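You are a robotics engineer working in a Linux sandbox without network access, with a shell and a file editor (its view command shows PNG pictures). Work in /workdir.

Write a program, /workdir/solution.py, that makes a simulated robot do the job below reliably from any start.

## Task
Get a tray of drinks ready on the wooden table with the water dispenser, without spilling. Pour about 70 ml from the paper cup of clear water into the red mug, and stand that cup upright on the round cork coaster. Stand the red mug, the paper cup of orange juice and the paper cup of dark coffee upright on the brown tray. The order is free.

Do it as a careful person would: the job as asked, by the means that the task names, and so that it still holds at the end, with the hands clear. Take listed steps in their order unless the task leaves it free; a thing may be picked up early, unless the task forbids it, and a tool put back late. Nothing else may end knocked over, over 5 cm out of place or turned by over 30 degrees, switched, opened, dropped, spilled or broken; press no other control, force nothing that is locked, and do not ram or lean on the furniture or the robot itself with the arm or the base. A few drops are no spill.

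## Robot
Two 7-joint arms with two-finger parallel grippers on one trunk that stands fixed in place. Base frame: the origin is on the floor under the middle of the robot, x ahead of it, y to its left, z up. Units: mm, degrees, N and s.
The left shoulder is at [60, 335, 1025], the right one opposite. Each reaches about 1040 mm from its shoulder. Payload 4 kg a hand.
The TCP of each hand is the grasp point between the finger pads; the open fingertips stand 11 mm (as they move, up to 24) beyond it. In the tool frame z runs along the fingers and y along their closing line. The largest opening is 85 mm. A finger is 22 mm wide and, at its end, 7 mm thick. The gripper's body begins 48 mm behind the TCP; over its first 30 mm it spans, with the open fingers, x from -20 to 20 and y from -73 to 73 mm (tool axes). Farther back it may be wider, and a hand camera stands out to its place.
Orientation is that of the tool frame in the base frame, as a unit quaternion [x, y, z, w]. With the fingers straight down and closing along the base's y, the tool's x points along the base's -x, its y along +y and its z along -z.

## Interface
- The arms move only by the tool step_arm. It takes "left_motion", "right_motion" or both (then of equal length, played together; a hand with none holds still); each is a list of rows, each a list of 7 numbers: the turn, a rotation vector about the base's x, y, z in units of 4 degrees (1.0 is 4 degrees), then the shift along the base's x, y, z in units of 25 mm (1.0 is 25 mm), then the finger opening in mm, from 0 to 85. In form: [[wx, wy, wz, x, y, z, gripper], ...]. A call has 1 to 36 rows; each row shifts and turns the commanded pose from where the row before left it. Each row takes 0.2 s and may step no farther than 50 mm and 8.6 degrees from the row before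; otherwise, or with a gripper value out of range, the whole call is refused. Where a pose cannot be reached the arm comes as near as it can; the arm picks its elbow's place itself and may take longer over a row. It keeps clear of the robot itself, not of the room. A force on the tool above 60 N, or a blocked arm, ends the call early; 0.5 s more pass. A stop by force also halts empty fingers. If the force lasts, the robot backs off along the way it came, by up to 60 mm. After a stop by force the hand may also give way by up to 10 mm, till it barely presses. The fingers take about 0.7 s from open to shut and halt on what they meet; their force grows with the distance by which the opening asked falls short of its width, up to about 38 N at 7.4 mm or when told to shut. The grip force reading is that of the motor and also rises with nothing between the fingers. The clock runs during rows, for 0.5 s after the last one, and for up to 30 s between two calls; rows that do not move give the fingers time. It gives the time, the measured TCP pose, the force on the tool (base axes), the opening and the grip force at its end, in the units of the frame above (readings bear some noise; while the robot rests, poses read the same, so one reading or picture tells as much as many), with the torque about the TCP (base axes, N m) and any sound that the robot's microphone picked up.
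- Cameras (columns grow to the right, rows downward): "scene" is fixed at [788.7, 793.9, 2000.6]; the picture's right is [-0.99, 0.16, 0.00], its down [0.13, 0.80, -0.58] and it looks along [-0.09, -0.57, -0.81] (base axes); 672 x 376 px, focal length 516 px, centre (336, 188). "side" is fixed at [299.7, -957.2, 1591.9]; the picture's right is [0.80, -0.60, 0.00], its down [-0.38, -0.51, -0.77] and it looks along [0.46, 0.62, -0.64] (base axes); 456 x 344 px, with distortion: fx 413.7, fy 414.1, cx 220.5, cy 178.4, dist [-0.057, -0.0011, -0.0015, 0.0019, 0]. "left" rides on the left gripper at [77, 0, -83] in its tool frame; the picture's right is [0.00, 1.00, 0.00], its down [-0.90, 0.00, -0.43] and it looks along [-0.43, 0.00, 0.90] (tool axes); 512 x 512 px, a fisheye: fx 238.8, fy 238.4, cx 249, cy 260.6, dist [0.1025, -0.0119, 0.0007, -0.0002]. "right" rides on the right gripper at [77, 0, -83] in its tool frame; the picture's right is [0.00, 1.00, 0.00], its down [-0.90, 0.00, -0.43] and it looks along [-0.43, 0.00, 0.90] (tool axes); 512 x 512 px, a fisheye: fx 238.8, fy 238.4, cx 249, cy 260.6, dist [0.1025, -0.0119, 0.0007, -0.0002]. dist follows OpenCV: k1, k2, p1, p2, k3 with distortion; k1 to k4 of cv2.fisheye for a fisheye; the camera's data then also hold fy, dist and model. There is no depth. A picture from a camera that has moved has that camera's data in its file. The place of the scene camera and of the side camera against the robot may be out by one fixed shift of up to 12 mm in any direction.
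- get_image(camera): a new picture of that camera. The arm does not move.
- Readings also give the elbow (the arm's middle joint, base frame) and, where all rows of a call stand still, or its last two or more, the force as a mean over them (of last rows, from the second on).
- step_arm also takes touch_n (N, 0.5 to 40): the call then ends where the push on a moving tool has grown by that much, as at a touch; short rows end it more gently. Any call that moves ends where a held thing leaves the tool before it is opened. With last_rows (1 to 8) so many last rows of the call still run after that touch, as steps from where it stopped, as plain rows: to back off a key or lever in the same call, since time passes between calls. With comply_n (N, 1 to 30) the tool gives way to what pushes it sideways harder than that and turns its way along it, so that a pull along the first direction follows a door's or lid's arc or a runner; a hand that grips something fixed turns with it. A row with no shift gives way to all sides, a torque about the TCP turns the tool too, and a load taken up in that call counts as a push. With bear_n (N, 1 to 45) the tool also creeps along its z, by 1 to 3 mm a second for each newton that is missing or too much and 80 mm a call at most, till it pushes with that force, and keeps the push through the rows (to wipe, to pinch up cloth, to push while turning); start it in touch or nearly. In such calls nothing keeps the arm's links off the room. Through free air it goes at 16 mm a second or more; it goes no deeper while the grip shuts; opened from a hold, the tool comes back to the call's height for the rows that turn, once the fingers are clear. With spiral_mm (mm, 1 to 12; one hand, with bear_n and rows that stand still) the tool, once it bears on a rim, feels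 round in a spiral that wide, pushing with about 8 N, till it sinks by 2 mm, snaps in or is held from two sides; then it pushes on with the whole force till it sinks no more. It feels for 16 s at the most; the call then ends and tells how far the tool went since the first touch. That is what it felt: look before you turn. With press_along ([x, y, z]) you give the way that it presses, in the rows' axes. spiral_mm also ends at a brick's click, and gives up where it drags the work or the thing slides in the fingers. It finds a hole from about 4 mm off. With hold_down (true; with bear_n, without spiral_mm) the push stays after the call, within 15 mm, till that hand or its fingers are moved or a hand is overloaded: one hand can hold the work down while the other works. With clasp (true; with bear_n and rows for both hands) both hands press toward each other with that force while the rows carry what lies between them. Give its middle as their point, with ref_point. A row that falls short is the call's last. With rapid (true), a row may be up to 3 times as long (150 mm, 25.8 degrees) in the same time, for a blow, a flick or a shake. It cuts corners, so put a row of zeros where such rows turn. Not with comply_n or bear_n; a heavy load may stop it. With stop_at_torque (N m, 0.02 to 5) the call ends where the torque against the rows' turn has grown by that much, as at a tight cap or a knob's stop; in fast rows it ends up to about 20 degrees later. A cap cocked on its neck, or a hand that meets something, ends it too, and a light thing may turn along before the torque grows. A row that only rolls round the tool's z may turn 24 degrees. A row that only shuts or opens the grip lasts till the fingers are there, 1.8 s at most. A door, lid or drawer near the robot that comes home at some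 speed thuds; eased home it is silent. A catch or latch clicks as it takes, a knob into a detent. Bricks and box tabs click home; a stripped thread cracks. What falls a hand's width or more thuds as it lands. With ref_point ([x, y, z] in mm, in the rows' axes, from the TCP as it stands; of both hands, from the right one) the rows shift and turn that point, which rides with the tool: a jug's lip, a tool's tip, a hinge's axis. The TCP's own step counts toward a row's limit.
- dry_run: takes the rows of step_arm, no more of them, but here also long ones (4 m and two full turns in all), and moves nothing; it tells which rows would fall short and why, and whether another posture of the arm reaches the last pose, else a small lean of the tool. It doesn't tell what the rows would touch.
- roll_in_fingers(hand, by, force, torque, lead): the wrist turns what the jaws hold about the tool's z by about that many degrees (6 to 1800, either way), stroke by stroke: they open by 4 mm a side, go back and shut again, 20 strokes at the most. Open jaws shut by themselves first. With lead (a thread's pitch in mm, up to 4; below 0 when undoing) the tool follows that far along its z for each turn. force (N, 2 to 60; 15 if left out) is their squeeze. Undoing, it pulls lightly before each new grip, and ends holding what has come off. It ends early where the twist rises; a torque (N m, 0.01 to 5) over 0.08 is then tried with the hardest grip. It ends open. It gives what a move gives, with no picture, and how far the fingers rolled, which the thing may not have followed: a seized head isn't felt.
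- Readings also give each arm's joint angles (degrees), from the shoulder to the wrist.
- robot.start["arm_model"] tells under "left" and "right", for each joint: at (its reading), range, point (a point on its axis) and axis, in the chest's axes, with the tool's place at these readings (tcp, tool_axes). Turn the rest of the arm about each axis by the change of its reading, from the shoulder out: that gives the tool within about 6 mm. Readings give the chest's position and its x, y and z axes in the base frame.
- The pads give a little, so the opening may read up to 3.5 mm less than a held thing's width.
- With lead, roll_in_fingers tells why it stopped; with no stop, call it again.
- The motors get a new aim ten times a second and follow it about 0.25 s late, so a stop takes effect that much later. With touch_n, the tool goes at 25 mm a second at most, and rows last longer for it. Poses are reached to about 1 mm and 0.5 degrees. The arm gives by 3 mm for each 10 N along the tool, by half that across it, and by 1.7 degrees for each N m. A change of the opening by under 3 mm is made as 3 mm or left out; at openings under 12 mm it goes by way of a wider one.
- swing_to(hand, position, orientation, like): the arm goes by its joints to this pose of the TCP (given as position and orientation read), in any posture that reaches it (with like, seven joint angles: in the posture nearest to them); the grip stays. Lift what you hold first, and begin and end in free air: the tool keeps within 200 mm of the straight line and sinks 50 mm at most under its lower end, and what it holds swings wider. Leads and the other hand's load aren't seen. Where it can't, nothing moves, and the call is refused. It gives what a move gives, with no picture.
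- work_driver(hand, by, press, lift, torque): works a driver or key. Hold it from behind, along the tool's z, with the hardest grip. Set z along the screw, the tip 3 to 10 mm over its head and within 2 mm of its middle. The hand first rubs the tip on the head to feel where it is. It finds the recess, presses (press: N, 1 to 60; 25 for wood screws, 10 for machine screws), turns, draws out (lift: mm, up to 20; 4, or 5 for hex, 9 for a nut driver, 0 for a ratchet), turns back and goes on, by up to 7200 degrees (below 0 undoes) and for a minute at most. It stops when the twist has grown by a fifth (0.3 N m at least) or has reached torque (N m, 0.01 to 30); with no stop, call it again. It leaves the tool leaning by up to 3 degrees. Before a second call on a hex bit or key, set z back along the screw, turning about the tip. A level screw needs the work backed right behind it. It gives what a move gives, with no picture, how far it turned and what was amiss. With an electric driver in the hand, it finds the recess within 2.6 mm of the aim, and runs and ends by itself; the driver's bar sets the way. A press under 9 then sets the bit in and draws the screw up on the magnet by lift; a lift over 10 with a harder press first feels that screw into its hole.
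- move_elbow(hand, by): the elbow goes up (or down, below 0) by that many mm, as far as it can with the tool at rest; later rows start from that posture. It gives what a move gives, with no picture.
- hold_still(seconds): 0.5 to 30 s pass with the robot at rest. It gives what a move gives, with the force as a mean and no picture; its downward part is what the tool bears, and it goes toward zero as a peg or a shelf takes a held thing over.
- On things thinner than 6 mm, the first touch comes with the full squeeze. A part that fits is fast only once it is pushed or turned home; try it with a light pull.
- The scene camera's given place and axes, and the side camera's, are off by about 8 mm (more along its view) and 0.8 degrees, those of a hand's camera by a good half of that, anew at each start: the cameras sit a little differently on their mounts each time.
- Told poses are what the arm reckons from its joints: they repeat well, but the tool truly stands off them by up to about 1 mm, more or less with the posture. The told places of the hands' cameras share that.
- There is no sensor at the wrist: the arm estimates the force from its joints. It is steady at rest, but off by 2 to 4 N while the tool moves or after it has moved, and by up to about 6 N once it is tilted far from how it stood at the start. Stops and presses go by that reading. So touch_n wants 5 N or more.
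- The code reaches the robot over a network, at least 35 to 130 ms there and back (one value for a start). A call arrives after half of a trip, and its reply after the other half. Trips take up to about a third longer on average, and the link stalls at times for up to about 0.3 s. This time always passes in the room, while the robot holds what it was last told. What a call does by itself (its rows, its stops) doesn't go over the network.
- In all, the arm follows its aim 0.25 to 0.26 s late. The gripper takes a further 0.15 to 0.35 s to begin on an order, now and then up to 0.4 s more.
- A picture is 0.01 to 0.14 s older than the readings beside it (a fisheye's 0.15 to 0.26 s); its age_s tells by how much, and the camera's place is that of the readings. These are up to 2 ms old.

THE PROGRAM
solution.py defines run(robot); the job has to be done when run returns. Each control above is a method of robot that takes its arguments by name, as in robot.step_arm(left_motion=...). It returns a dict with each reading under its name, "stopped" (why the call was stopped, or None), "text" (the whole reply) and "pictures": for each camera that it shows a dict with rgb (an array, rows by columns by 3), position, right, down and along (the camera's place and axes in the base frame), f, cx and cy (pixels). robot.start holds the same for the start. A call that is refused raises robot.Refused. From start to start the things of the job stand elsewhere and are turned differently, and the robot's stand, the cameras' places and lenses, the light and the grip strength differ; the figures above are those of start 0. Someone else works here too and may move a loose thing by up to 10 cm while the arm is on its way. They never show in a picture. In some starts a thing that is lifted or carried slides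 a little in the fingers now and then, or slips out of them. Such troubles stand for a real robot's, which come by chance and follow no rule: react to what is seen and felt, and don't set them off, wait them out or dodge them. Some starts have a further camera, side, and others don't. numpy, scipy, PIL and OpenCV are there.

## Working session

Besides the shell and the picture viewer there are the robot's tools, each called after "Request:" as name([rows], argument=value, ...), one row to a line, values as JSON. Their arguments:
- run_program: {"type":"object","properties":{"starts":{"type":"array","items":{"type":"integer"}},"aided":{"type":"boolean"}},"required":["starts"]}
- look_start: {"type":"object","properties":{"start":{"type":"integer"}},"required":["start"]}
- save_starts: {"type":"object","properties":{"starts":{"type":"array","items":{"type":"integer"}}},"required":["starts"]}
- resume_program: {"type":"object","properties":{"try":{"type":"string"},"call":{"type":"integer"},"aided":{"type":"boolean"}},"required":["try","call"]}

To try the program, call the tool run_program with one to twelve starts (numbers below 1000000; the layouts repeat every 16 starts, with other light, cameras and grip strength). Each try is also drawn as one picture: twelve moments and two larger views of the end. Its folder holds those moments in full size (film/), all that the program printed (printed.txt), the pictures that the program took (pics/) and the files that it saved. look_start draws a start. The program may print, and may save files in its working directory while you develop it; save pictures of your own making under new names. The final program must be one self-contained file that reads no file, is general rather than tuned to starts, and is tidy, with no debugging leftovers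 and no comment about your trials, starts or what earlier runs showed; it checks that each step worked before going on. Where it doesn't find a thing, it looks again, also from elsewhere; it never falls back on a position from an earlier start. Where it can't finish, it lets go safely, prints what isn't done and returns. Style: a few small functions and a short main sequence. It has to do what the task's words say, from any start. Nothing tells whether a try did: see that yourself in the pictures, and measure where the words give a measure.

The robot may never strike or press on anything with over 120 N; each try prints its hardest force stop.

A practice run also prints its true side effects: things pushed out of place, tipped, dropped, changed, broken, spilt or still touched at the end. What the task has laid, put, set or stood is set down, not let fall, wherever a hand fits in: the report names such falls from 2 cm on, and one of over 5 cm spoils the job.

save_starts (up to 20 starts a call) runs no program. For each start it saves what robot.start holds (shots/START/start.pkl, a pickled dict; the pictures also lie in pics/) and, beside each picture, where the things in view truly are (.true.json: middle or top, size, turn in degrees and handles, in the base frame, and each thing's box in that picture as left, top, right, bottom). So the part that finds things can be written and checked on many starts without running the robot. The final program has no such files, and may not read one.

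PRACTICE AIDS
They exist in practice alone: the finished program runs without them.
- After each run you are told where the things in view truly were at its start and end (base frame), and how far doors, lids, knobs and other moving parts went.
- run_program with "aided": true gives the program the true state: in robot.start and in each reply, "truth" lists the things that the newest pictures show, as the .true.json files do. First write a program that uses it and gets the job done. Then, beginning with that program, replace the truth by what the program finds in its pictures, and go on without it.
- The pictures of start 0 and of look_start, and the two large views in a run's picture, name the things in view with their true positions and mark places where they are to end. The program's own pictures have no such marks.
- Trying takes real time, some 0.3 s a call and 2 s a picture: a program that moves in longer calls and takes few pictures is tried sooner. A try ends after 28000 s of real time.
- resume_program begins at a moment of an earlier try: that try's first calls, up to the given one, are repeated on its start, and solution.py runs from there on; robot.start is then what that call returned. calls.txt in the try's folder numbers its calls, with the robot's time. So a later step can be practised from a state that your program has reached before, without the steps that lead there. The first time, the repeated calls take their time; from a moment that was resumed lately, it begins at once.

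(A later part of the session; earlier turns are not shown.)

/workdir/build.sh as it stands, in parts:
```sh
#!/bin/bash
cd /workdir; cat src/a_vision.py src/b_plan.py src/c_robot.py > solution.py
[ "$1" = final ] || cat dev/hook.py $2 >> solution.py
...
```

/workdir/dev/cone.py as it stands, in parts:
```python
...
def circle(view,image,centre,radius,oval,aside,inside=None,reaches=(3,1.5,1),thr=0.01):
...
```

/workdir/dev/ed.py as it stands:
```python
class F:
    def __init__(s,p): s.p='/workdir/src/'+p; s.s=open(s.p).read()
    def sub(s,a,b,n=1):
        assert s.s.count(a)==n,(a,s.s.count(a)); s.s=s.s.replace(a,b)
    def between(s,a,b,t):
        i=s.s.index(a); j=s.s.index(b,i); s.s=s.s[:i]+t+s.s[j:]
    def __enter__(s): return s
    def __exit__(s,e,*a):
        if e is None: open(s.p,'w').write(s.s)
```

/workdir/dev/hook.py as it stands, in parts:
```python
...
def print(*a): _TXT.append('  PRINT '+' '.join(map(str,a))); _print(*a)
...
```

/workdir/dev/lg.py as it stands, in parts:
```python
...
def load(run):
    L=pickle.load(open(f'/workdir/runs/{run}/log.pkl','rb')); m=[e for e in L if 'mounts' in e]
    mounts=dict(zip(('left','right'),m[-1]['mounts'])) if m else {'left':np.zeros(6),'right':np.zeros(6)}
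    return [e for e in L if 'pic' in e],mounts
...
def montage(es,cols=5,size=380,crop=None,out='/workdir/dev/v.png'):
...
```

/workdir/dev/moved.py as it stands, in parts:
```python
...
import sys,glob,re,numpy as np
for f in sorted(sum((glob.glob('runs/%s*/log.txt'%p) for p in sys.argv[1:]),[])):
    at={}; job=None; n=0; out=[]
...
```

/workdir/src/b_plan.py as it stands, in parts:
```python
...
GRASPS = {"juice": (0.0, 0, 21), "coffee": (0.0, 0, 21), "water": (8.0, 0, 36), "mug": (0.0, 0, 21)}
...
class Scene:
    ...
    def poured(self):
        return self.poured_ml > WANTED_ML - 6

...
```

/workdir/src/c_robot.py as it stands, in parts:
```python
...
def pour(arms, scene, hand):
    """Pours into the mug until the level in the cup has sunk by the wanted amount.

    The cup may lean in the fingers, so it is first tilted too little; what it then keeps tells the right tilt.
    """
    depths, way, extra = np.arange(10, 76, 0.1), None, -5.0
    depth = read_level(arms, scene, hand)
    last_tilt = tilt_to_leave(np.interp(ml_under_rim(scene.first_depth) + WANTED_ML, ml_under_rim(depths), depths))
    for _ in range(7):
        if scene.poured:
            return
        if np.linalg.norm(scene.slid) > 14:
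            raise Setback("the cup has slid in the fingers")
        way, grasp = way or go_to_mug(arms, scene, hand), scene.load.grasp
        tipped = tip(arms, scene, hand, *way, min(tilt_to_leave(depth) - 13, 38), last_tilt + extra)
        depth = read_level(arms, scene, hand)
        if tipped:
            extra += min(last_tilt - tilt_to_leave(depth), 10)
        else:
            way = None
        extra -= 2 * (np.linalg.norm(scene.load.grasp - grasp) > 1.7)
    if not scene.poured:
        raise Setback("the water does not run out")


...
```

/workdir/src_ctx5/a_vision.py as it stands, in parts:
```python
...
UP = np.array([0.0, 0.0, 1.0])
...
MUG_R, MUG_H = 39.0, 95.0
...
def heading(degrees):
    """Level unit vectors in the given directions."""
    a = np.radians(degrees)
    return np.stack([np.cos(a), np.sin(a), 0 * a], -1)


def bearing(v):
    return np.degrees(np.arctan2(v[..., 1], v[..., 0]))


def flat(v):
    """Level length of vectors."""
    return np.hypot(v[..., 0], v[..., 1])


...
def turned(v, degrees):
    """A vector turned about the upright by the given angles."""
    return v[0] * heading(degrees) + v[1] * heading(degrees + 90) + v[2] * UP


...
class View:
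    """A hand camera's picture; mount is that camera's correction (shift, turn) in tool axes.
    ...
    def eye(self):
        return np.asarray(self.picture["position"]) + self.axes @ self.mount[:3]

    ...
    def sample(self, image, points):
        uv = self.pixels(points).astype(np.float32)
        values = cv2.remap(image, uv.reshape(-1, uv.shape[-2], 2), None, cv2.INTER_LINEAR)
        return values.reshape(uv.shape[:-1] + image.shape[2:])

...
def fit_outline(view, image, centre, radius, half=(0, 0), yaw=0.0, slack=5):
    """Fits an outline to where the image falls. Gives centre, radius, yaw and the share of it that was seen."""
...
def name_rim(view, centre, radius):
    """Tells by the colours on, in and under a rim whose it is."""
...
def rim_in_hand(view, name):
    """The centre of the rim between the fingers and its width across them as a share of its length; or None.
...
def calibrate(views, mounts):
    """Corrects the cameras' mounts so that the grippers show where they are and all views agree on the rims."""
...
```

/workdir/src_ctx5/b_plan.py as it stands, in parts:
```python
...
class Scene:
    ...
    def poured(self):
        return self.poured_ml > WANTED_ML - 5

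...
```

```bash
cd /workdir && for s in 9 14 5 1; do echo "== $s"; python3 dev/cl.py 028_start$s | head -c 1500; done; python3 dev/creep.py 028; cat dev/mugl.py
```

```text
== 9

24 JOB right juice p40 az50 [ 752.8 -572.5 754. ] c0 | 43 stop 3 (right) LEFT | 
80 JOB right water p40 az30 [650. 143.2 756. ] c12 | 108 LEVEL 28.8 poured 0.0 | 121 TIP True [-20. -65. 32.8 60.7] | 125 LEVEL 49.7 poured 55.0 | 132 TIP True [-20. -65. 38. 63.4] | 136 LEVEL 54.1 poured 65.5 | 
162 JOB right coffee p30 az30 [ 648.1 -545.1 754. ] c3 | 188 stop 9 (right) LEFT | 
219 JOB right mug p40 az40 [ 664.3 -435.8 754. ] c9 | 284 PRINT Poured 65 ml of 70 ml.
== 14

24 JOB left water p50 az-20 [621.4 198.5 756. ] c15 | 51 LEVEL 32.8 poured 0.0 | 64 TIP True [-100. -65. 36.3 64.9] | 68 LEVEL 55.1 poured 56.8 | 75 TIP True [-100. -65. 38. 67.8] | 79 LEVEL 59.1 poured 65.7 | 
104 JOB left coffee p40 az-10 [ 650. -200. 750.] c33 | 115 stop 1 (left) LEFT | 
149 JOB right coffee p40 az10 [ 752.4 -512.2 754. ] c0 | 184 stop 4 (right) LEFT | 
201 JOB left juice p40 az0 [ 650. -200. 750.] c33 | 
246 JOB right juice p40 az10 [ 622.6 -613.4 754. ] c0 | 271 stop 1 (right) LEFT | 
302 JOB right mug p50 az50 [ 642.6 -503.6 754. ] c12 | 367 PRINT Poured 66 ml of 70 ml.
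== 5

24 JOB right juice p30 az40 [ 758.5 -452.5 754. ] c1 | 
73 JOB left coffee p30 az-10 [ 756.4 -290.4 754. ] c1 | 
122 JOB left water p40 az-20 [692.6 19.9 756. ] c12 | 150 LEVEL 28.0 poured 0.0 | 163 TIP True [-80. -65. 31.9 59.8] | 167 LEVEL 50.7 poured 60.1 | 174 TIP True [-80. -65. 38. 63.] | 178 LEVEL 56.2 poured 72.8 | 
203 JOB right mug p50 az20 [ 683.7 -371.5 754. ] c6 | 268 PRINT Poured 73 ml of 70 ml.
== 1

24 JOB left coffee p40 az-10 [ 706.9 -236.9 754. ] c0 | 59 stop 4 (left) LEFT | 
77 JOB right juice p40 az40 [ 705.6 -402.3 754. ] c0 | 96 stop 1 (right) LEFT | 
133 JOB left water p50 az-20 [593.8 133.2 756. ] c15 | 160 LEVEL 33.2 poured 0.0 | 172 stop 9 (left) LEFT | 174 TIP True [-100. -65. 36.6 65.4] | 178 LEVEL 59.0 poured 64.4 | 
203 JOB right mug p50 az10 [ 633.6 -320.3 754. ] c6 | 268 PRINT Poured 64 ml of 70 ml.
28_1 c40/1.8 w(-2,3,5°)w(-2,3,2°) | c40/1.8  | w50/1.6 TL(0,2,3°) | m
28_14 w50/2.1 TL(0,2,2°)Tv(2,3,5°) | c40/2.0  | c40/1.7 w(-2,-1,3°) | c40/1.7  | c40/1.8 c(-3,0,5°) | m
28_5 c30/1.8 c(-2,-1,4°)v(-9,2,6°) | c30/3.1  | c40/1.7 c(-1,0,3°)TTw(-2,-0,6°) | mw(-3,7,3°)
28_9 c40/1.8 c(-2,-1,3°) | w40/1.8 TL(-2,2,4°)T | c30/1.6 v(-1,2,1°) | mw(-3,-0,3°)
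import sys; sys.path[:0]=['dev']
from cone import *
tiles=[]
for run,ns in (('013_start3',range(121,140)),('013_start4',range(121,140)),('008_start0',(134,223,225))):
    E,m=load(run)
    for e in E:
        if e['n'] not in ns: continue
        v=view(e,m); t=min([t for t in e['truth'] if 'centre' in t and t.get('size',[0])[-1]==95],key=lambda t:flat(np.array(t['centre'])-v.tcp))
        c=at_height(np.array(t['centre'])-19*heading(t['yaw']),845)
        rim,rad,_,sh=fit_outline(v,v.white,c,MUG_R)
        # unrolled wall at radius 35, far side
        a=bearing(rim-v.eye)+np.linspace(-180,180,300); hs=np.arange(50,105,.2)
        im=v.sample(e['pic']['rgb'],rim+35*heading(a)[None]-hs[:,None,None]*UP)
        im=(255*(im/255)**.7*1.3).clip(0,255).astype(np.uint8)[:,:,::-1].copy()
        for h in range(50,105,10): cv2.putText(im,str(h),(0,int((h-50)*5)+4),0,.35,(0,255,255))
        cv2.putText(im,'%s %d d%.0f'%(run[-6:],e['n'],flat(rim-v.eye)),(60,12),0,.4,(0,255,255)); tiles.append(im)
        for nm,img in (('blue',v.colour[...,2]-v.colour[...,1]-0.25*v.colour[...,0]),('dark',-v.colour[...,0])):
            for h in (72,88):
                def inside(p): return flat(v.eye+(p-v.eye)*(rim[2]-v.eye[2])/(p[...,2:]-v.eye[2])-rim)<33
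                r=circle(v,img,rim-h*UP,35,1,v.axes[:,1],inside,(3,2,1.5),0.005)
                if r and r[2]>.3:
                    cc,rr,share=r; d=(rim-v.eye)[:2]; k=(d@d)/((cc-v.eye)[:2]@d); D=v.eye[2]-rim[2]
                    print(run[-6:],e['n'],nm,h,'h %.1f r %.1f share %.2f d %.0f D %.0f | h if r35: %.1f'%((D+h)*k-D,rr*k,share,np.hypot(*d),D,(D+h)*35/rr-D))
tiles+=[tiles[0]*0]*(-len(tiles)%5)
cv2.imwrite('dev/v.png',np.vstack([np.hstack(tiles[i:i+5]) for i in range(0,len(tiles),5)]))
```

```bash
cd /workdir && cat dev/lg.py; python3 - <<'EOF'
import sys; sys.path[:0]=['dev']
from lg import *
E,m=load('028_start9')
keys=set()
for e in E:
    for t in e['truth'] or []: keys|=set(t)
print(keys)
print(E[0]['truth'])
EOF
ls runs/028_start9 runs/028_start9/film | head -40
```

```text
import sys,pickle,glob; sys.path[:0]=['dev','src']
import numpy as np
exec(open('/workdir/src/a_vision.py').read()+open('/workdir/src/b_plan.py').read())
np.set_printoptions(precision=1,suppress=True,linewidth=250)
def load(run):
    L=pickle.load(open(f'/workdir/runs/{run}/log.pkl','rb')); m=[e for e in L if 'mounts' in e]
    mounts=dict(zip(('left','right'),m[-1]['mounts'])) if m else {'left':np.zeros(6),'right':np.zeros(6)}
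    return [e for e in L if 'pic' in e],mounts
def view(e,mounts):
    h=e['cam']; return View(e['pic'],np.array(e['last'][h+'_position']),Rotation.from_quat(e['last'][h+'_orientation']).as_matrix(),mounts[h])
def montage(es,cols=5,size=380,crop=None,out='/workdir/dev/v.png'):
    ims=[]
    for e in es:
        im=(255*(e['pic']['rgb'][:,:,::-1]/255)**.8*1.15).clip(0,255).astype(np.uint8)
        if crop: im=im[crop[1]:crop[3],crop[0]:crop[2]]
        im=cv2.resize(im,(size,size*im.shape[0]//im.shape[1]),interpolation=cv2.INTER_AREA if size<im.shape[1] else cv2.INTER_CUBIC); im=cv2.copyMakeBorder(im,0,max(0,(size if not crop else 0)-im.shape[0]),0,0,0)
        cv2.putText(im,'%s %d %s'%(e.get('run',''),e['n'],[s for s in e['stack'] if s[:4]!='view'][0]),(3,14),0,.5,(0,255,255)); ims.append(im)
    ims+=[ims[0]*0]*(-len(ims)%cols)
    cv2.imwrite(out,np.vstack([np.hstack(ims[j:j+cols]) for j in range(0,len(ims),cols)]))
def held_truth(e,v):
    c=[t for t in (e['truth'] or []) if 'centre' in t and t.get('size',[0])[-1] in (80.0,95.0) and np.linalg.norm(np.array(t['centre'])-v.tcp)<70]
    return min(c,key=lambda t:np.linalg.norm(np.array(t['centre'])-v.tcp)) if c else None
if __name__=='__main__':
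    E,m=load(sys.argv[1]); ns=list(map(int,sys.argv[2:])); montage([e for e in E if e['n'] in ns])
{'foot_top_z', 'pivot', 'tilt', 'top', 'name', 'moves', 'corners', 'now', 'shut_open', 'centre', 'handles', 'top_z', 'size', 'axis', 'yaw'}
[{'name': 'paper cup', 'centre': [805.0, 66.0, 790.0], 'size': [70.0, 70.0, 80.0], 'yaw': 95.0, 'tilt': 0, 'foot_top_z': [750.0, 830.0]}, {'name': 'mug', 'centre': [601.0, -61.0, 797.0], 'size': [116.0, 78.0, 95.0], 'yaw': 62.0, 'tilt': 0, 'foot_top_z': [750.0, 845.0], 'handles': [[626.0, -14.0, 805.0]]}, {'name': 'coaster', 'top': [648.0, 143.0, 756.0], 'size': [80.0, 80.0], 'yaw': 37.0}, {'name': 'tray', 'top': [678.0, -522.0, 754.0], 'size': [240.0, 150.0], 'yaw': -57.0}, {'name': 'paper cup', 'centre': [673.0, 320.0, 790.0], 'size': [70.0, 70.0, 80.0], 'yaw': 64.0, 'tilt': 0, 'foot_top_z': [750.0, 830.0]}, {'name': 'paper cup', 'centre': [859.0, 162.0, 790.0], 'size': [70.0, 70.0, 80.0], 'yaw': 3.0, 'tilt': 0, 'foot_top_z': [750.0, 830.0]}]
runs/028_start9:
calls.txt
film
film.png
log.pkl
log.txt
pics
printed.txt
solution.py

runs/028_start9/film:
00_0s.png
01_37s.png
02_57s.png
03_81s.png
04_103s.png
05_129s.png
06_155s.png
07_196s.png
08_245s.png
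09_310s.png
10_364s.png
11_430s.png
```

```bash
cd /workdir && ls runs/028_start9/pics | head -8; ls runs/028_start9/pics | wc -l; cat runs/028_start9/pics/$(ls runs/028_start9/pics | grep json | grep -v true | sed -n 8p); echo; sed -n '1,6p;100,104p' runs/028_start9/calls.txt | cut -c1-300; cat dev/cone.py; df -h . | tail -1
```

```text
000_left.json
000_left.png
000_right.json
000_right.png
000_scene.json
000_scene.png
000_side.json
000_side.png
146
{"position": [402.1, -182.0, 1352.5], "right": [0.6398, -0.7686, 0.0025], "down": [-0.7427, -0.6191, -0.255], "along": [0.1975, 0.1612, -0.9669], "f": 238.8, "cx": 249.0, "cy": 260.6, "fy": 238.4, "dist": [0.1025, -0.0119, 0.0007, -0.0002], "model": "fisheye", "age_s": 0.228}
1 2.8 s step_arm
2 12.2 s swing_to
3 14.4 s step_arm
4 23.5 s swing_to
5 24.5 s step_arm
6 25.6 s hold_still
100 158.0 s hold_still
101 158.0 s get_image
102 160.6 s step_arm
103 161.7 s hold_still
104 161.7 s get_image
import sys,os; sys.path[:0]=['dev']
from lg import *
def circle(view,image,centre,radius,oval,aside,inside=None,reaches=(3,1.5,1),thr=0.01):
    a=np.radians(np.arange(0,360,4)); ways=np.array([np.cross(aside,-UP),aside]); parts=np.column_stack([np.cos(a),np.sin(a)])
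    out=parts@ways; ring=(parts*[1,oval])@ways
    for reach in reaches:
        pts=centre+radius*ring
        off,fall=edge_offsets(view,image,pts,out,reach); good=fall>thr
        if inside: good&=inside(pts)
        if good.sum()<15: return None
        ch,fits=robust_fit(np.column_stack([out[:,:2],np.sum(out*ring,1)]),off,good,0.35)
        centre=centre+[*ch[:2],0]; radius+=ch[2]
    return centre,radius,fits.mean()
def measure(v,rim,oval,image,h0s=np.arange(10,76,1.)):
    aside=v.axes[:,1]; a=np.radians(np.arange(0,360,4)); ways=np.array([np.cross(aside,-UP),aside]); ring=(np.column_stack([np.cos(a),oval*np.sin(a)]))@ways
    def inside(p):
        q=v.eye+(p-v.eye)*(rim[2]-v.eye[2])/(p[...,2:]-v.eye[2])-rim
        return np.hypot(q@ways[0],q@ways[1]/oval)<31.5
    pts=lambda h,dr:rim+(33.5-0.1*h+dr)[:,None,None]*ring-h[:,None,None]*UP
    sc=((v.sample(image,pts(h0s,-1.2))-v.sample(image,pts(h0s,1.2)))*inside(pts(h0s,1.2))).mean(1)
    h=h0s[sc.argmax()]
    r=circle(v,image,rim-h*UP,33.5-.1*h,oval,aside,inside)
    if r is None: return None
    c,rad,share=r
    d=(rim-v.eye)[:2]; k=(d@d)/((c-v.eye)[:2]@d)
    D=v.eye[2]-rim[2]
    return (D+h)*k-D,rad*k,share,np.hypot(*d),D,rad/(D+h)
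if __name__=='__main__':
  for run in sys.argv[1:]:
    E,m=load(run)
    for e in E[5:]:
        v=view(e,m)
        if abs(v.axes[2,1])>.02: continue
        blue=v.colour[...,2]-v.colour[...,1]-0.25*v.colour[...,0]
        c=held_truth(e,v); out=[]
        if c and c['size'][2]==80:
            h=rim_in_hand(v,'water')
            if h: out=[('held',h[0],h[1],blue)]
        elif e['last'][e['cam']+'_finger_gap']>80:
            for t in e['truth']:
                if 'centre' in t and t.get('size',[0])[-1]==80 and flat(np.array(t['centre'])-v.eye)<170:
                    rim,rad,_,sh=fit_outline(v,v.white,np.array(t['centre'])+40*UP,CUP_R); n=name_rim(v,rim,rad)
                    if sh>.7: out.append(('%s R%.1f'%(n,rad),rim,1,-v.colour[...,2] if n=='juice' else -v.colour[...,0] if n=='coffee' else blue))
        for n,rim,ov,im in out:
            r=measure(v,rim,ov,im)
            if r: print(run[-9:],e['n'],n,'h %.1f r %.2f share %.2f d %.0f D %.0f r/D %.4f'%r)
/dev/vda        252G  6.1G   76G   8% /
```

View /workdir/runs/028_start9/film.png

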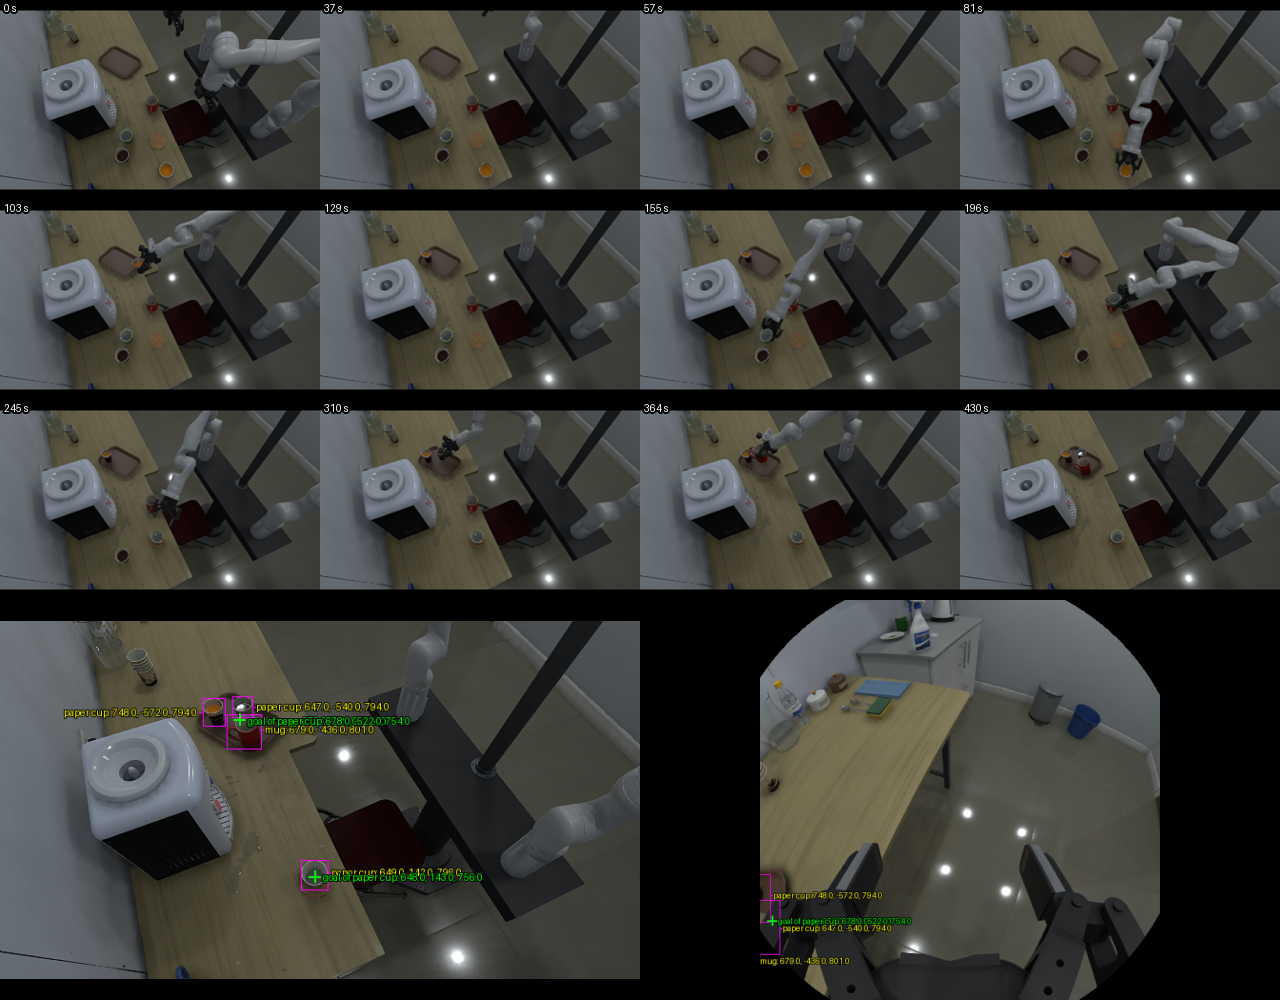

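```bash
cd /workdir && cat > dev/ml.py <<'EOF'
"""water in the mug, from a run's saved pics (no log needed): ml.py RUNPREFIX [v]"""
import sys,json; sys.path[:0]=['dev']
from cone import *
def pics(run):
    mounts={'left':np.zeros(6),'right':np.zeros(6)}; out=[]
    for f in sorted(glob.glob(run+'/pics/*.png')):
        n,h=os.path.basename(f)[:-4].split('_')
        if h not in mounts or int(n)==0: continue
        p=json.load(open(f[:-4]+'.json')); p['rgb']=cv2.imread(f)[:,:,::-1]
        C=np.column_stack([p['right'],p['down'],p['along']]); a=np.array([-0.43,0,0.90]); a/=np.linalg.norm(a)
        T=np.column_stack([[0,1,0],np.cross(a,[0,1,0]),a]); R=Rotation.from_matrix(C@T.T).as_matrix()
        v=View(p,np.array(p['position'])-R@[77,0,-83],R,mounts[h]); v.n=int(n); out.append(v)
    calibrate(out[:5],list(mounts.values())); return out
def level(v):
    c=v.tcp+turned(GRASPS['mug'],v.azimuth)
    if abs(v.axes[2,1])>.02 or abs(c[2]-847)>5: return
    rim,rad,_,sh=fit_outline(v,v.white,c,MUG_R)
    if sh<.6 or abs(rad-MUG_R)>1.5 or name_rim(v,rim,rad)!='mug': return
    rim=v.eye+(rim-v.eye)*MUG_R/rad
    inside=lambda p: flat(v.eye+(p-v.eye)*(rim[2]-v.eye[2])/(p[...,2:]-v.eye[2])-rim)<32
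    img=cv2.GaussianBlur(v.colour[...,2]-v.colour[...,1],(0,0),.7); hs=np.arange(50,84,.5); ring=heading(np.arange(0,360,4))
    pts=lambda dr: rim+(34.5+dr)*ring-hs[:,None,None]*UP
    sc=(np.clip(v.sample(img,pts(-1))-v.sample(img,pts(1)),-.03,.1)*inside(pts(0))).mean(1); h=hs[sc.argmax()]
    r=circle(v,img,rim-h*UP,34.5,1,v.axes[:,1],inside,(2.5,1.5,1.5),0.005)
    if not r: return
    D=v.eye[2]-rim[2]; h=(D+h)*34.5/r[1]-D
    a=bearing(rim-v.eye)+np.linspace(-180,180,240); im=v.sample(v.picture['rgb'],rim+34.5*heading(a)[None]-np.arange(50,95,.25)[:,None,None]*UP)
    im=(255*(im/255)**.7*1.3).clip(0,255).astype(np.uint8)[:,:,::-1].copy(); im[int((h-50)*4)%180,::12]=(0,255,255); im[int((68.8-50)*4),6::12]=(0,0,255)
    return h,r[2],im
if __name__=='__main__':
    tiles=[]
    for run in sorted(sum((glob.glob('runs/%s*'%p) for p in sys.argv[1:]),[])):
        V=pics(run); L=[l for l in map(level,V) if l]
        print(run[5:],' '.join('%.0f(%.2f)'%(3.739*(87.5-h),s) for h,s,_ in L),'|',open(run+'/printed.txt').read().strip().replace('\n',' / ')[-200:])
        if L: cv2.putText(L[-1][2],run[5:],(3,12),0,.4,(0,255,255)); tiles.append(L[-1][2])
    tiles+=[tiles[0]*0]*(-len(tiles)%5); cv2.imwrite('dev/v.png',np.vstack([np.hstack(tiles[i:i+5]) for i in range(0,len(tiles),5)]))
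EOF
python3 dev/ml.py 028 026 025
```

```text
025_start12  | Poured 70 ml of 70 ml.
025_start6  | Setback: the juice does not come along / Poured 67 ml of 70 ml.
025_start7  | Poured 66 ml of 70 ml.
025_start9  | Setback: the mug does not come along / Setback: the mug does not come along / Poured 68 ml of 70 ml. / Not done: the mug does not stand ready on the tray.
026_start10  | Poured 67 ml of 70 ml.
026_start11  | Poured 76 ml of 70 ml.
026_start13  | Poured 74 ml of 70 ml.
026_start14  | Setback: the cup has slid in the fingers / Poured 65 ml of 70 ml.
026_start15  | Poured 70 ml of 70 ml.
026_start9  | Setback: the water has left the fingers / Poured 65 ml of 70 ml. / Not done: the water does not stand ready on the coaster.
028_start1  | Poured 64 ml of 70 ml.
028_start14  | Poured 66 ml of 70 ml.
028_start5  | Poured 73 ml of 70 ml.
028_start9  | Poured 65 ml of 70 ml.Traceback (most recent call last):
  File "/workdir/dev/ml.py", line 36, in <module>
    tiles+=[tiles[0]*0]*(-len(tiles)%5); cv2.imwrite('dev/v.png',np.vstack([np.hstack(tiles[i:i+5]) for i in range(0,len(tiles),5)]))
            ~~~~~^^^
IndexError: list index out of range
```

```bash
cd /workdir && python3 - <<'EOF'
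import sys; sys.path[:0]=['dev']
from ml import *
V=pics('runs/028_start5'); E,m=load('028_start5')
print(len(V),len(E),V[0].mount,m)
for v,e in zip(V,E):
    c=v.tcp+turned(GRASPS['mug'],v.azimuth)
    if abs(c[2]-847)<8:
        rim,rad,_,sh=fit_outline(v,v.white,c,MUG_R); print(v.n,e['n'],e['stack'][1],v.tcp,e['last'][e['cam']+'_position'],v.axes[2,1].round(3),round(rad,1),round(sh,2),name_rim(v,rim,rad))
montage([e for e in E if 208<e['n']<250],cols=5,size=300)
EOF
```

```text
67 67 [ 0.6 -1.4  3.6 -0.2 -0.6 -0. ] {'left': array([-0.5, -1.4,  3.2, -0.1, -0.4, -0. ]), 'right': array([ 6.3,  2.7, -9.6,  0.1,  0.2, -0.2])}
57 45 check_load:981 [788.2 229.7 822.3] [787.8, 229.4, 822.3] 0.001 36.5 0.31 juice
77 62 check_load:981 [ 757.7 -454.3  827.1] [757.1, -454.3, 827.2] -0.006 39.0 0.0 None
113 93 check_load:981 [938.6 191.2 822.5] [937.5, 192.2, 822.2] -0.0 30.3 0.5 coffee
129 107 check_load:981 [ 757.6 -289.3  828.4] [756.6, -288.3, 827.9] -0.003 39.0 0.19 coffee
220 189 check_load:981 [685.9  23.4 818.4] [684.8, 24.2, 817.6] 0.001 39.0 0.0 None
245 212 approach:1008 [ 724.1 -113.5  823.9] [723.6, -113.6, 823.8] -0.005 39.1 0.36 mug
252 219 lift:1043 [ 724.1 -113.3  824.1] [723.5, -113.5, 824.0] -0.006 39.0 0.36 mug
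```

View /workdir/dev/v.png

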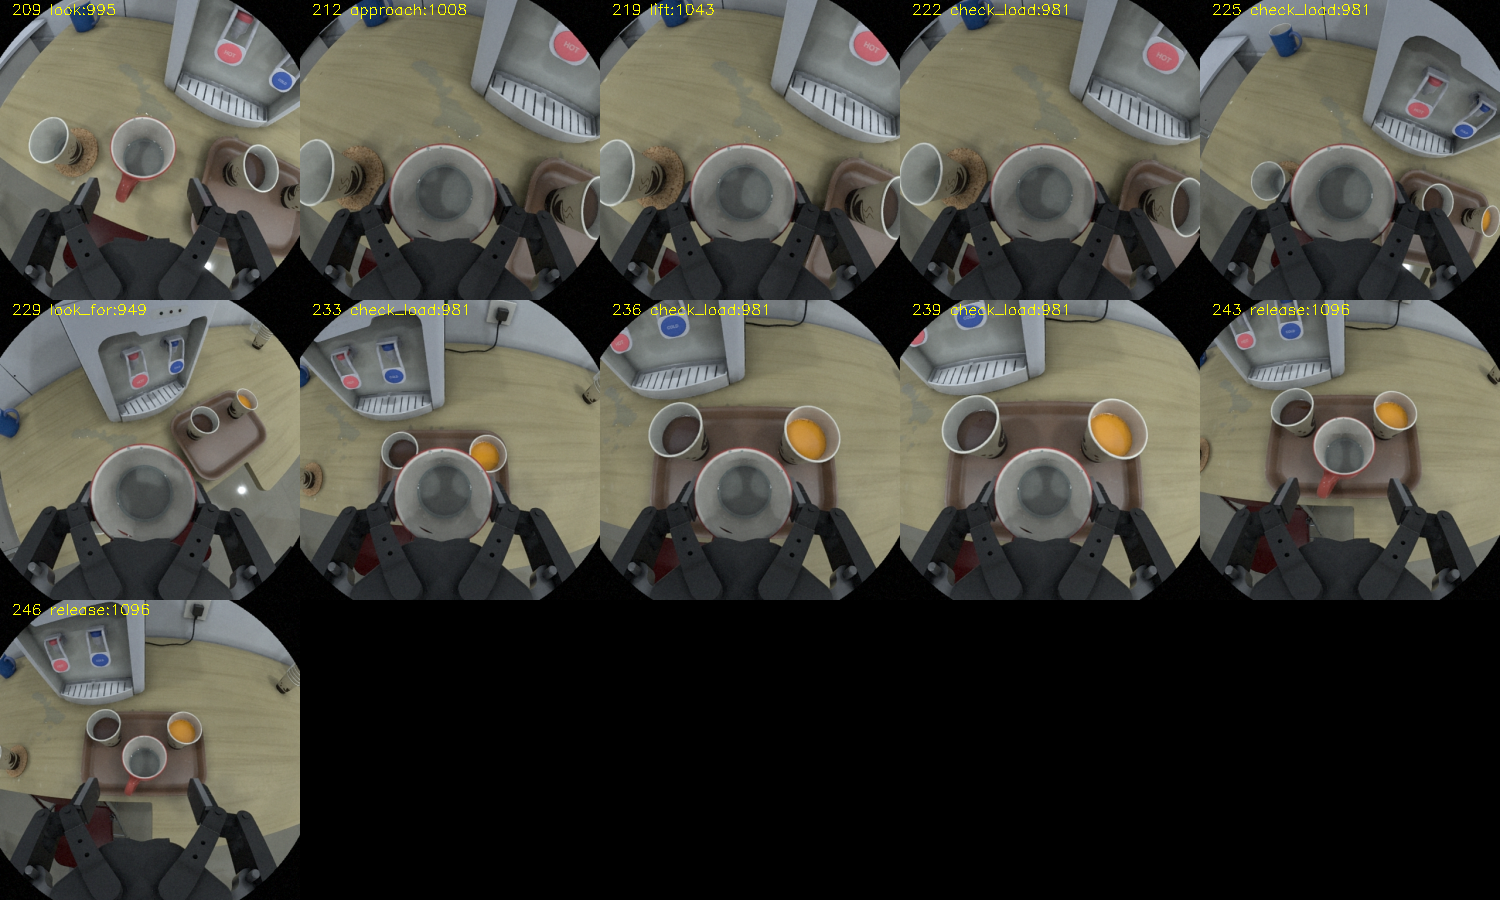

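```bash
cd /workdir && python3 - <<'EOF'
s=open('dev/ml.py').read()
a=s.index("    rim,rad,_,sh=fit_outline"); b=s.index("    inside=lambda")
s=s[:a]+"""    f=rim_in_hand(v,'mug')
    if not f or name_rim(v,f[0],MUG_R)!='mug' or abs(f[0][2]-847)>8 or f[1]<.96: return
    rim=f[0]
"""+s[b:]
open('dev/ml.py','w').write(s)
EOF
python3 dev/ml.py 028 026 025
```

```text
025_start12 69(1.00) 70(1.00) 70(1.00) 71(1.00) 71(0.99) 67(1.00) | Poured 70 ml of 70 ml.
025_start6 105(0.10) 73(0.97) | Setback: the juice does not come along / Poured 67 ml of 70 ml.
025_start7 66(0.99) 66(1.00) 65(1.00) | Poured 66 ml of 70 ml.
025_start9 69(1.00) 68(0.99) 68(1.00) 69(0.99) 69(1.00) 68(1.00) 70(1.00) 71(1.00) 70(1.00) 71(1.00) 70(0.99) 70(1.00) 69(1.00) 70(1.00) 70(1.00) 70(1.00) 71(1.00) 70(1.00) 71(1.00) 71(1.00) 71(1.00) 71(1.00) 71(1.00) 71(0.99) 70(1.00) 70(1.00) 71(0.99) 71(0.99) 73(1.00) 69(1.00) 69(0.99) 73(1.00) 69(1.00) 70(0.98) 71(1.00) 69(0.99) 69(0.98) 69(0.99) 69(0.99) 70(0.99) 70(1.00) 70(1.00) 69(0.99) 68(1.00) 71(0.99) 70(1.00) 71(1.00) 70(1.00) 69(1.00) 68(1.00) 70(1.00) 70(0.99) 70(1.00) 70(1.00) 70(0.99) 70(1.00) 69(0.99) 69(0.99) 70(1.00) 70(0.98) 70(1.00) 70(1.00) 70(1.00) 70(0.99) 69(0.99) 70(1.00) 70(1.00) 69(1.00) 69(1.00) 70(1.00) 69(1.00) 69(1.00) 69(1.00) 69(0.99) 69(0.99) 69(1.00) 70(0.99) 69(0.98) 69(1.00) | Setback: the mug does not come along / Setback: the mug does not come along / Poured 68 ml of 70 ml. / Not done: the mug does not stand ready on the tray.
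026_start10 68(1.00) 68(1.00) 65(1.00) | Poured 67 ml of 70 ml.
026_start11 79(1.00) 79(1.00) 77(1.00) | Poured 76 ml of 70 ml.
026_start13 74(0.99) 73(0.99) 71(0.99) | Poured 74 ml of 70 ml.
026_start14 65(1.00) 64(1.00) | Setback: the cup has slid in the fingers / Poured 65 ml of 70 ml.
026_start15 71(1.00) 71(1.00) 67(1.00) | Poured 70 ml of 70 ml.
026_start9 65(1.00) 67(0.99) 63(1.00) | Setback: the water has left the fingers / Poured 65 ml of 70 ml. / Not done: the water does not stand ready on the coaster.
028_start1 66(1.00) 64(0.98) 58(1.00) | Poured 64 ml of 70 ml.
028_start14 68(1.00) 66(1.00) 68(1.00) | Poured 66 ml of 70 ml.
028_start5 75(1.00) 76(0.98) | Poured 73 ml of 70 ml.
028_start9 64(1.00) 64(1.00) | Poured 65 ml of 70 ml.
```

View /workdir/dev/v.png

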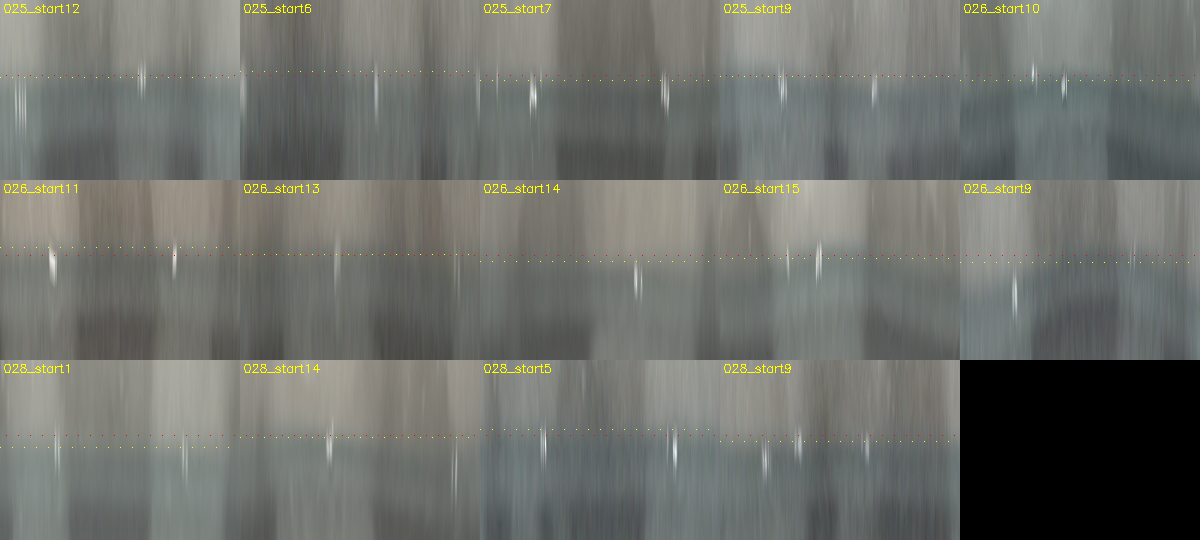

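```bash
cd /workdir && cat > /tmp/e1.py <<'EOF'
import sys; sys.path.insert(0,'/workdir/dev')
from ed import F
with F('b_plan.py') as f:
    f.sub('WANTED_ML - 6','WANTED_ML - 5')
with F('c_robot.py') as f:
    f.sub('extra -= 2 * (np.linalg.norm(scene.load.grasp - grasp) > 1.7)','extra -= 1.0 * (np.linalg.norm(scene.load.grasp - grasp) > 1.7)')
EOF
python3 /tmp/e1.py && ./build.sh dev
```

```text
1309 solution.py
```

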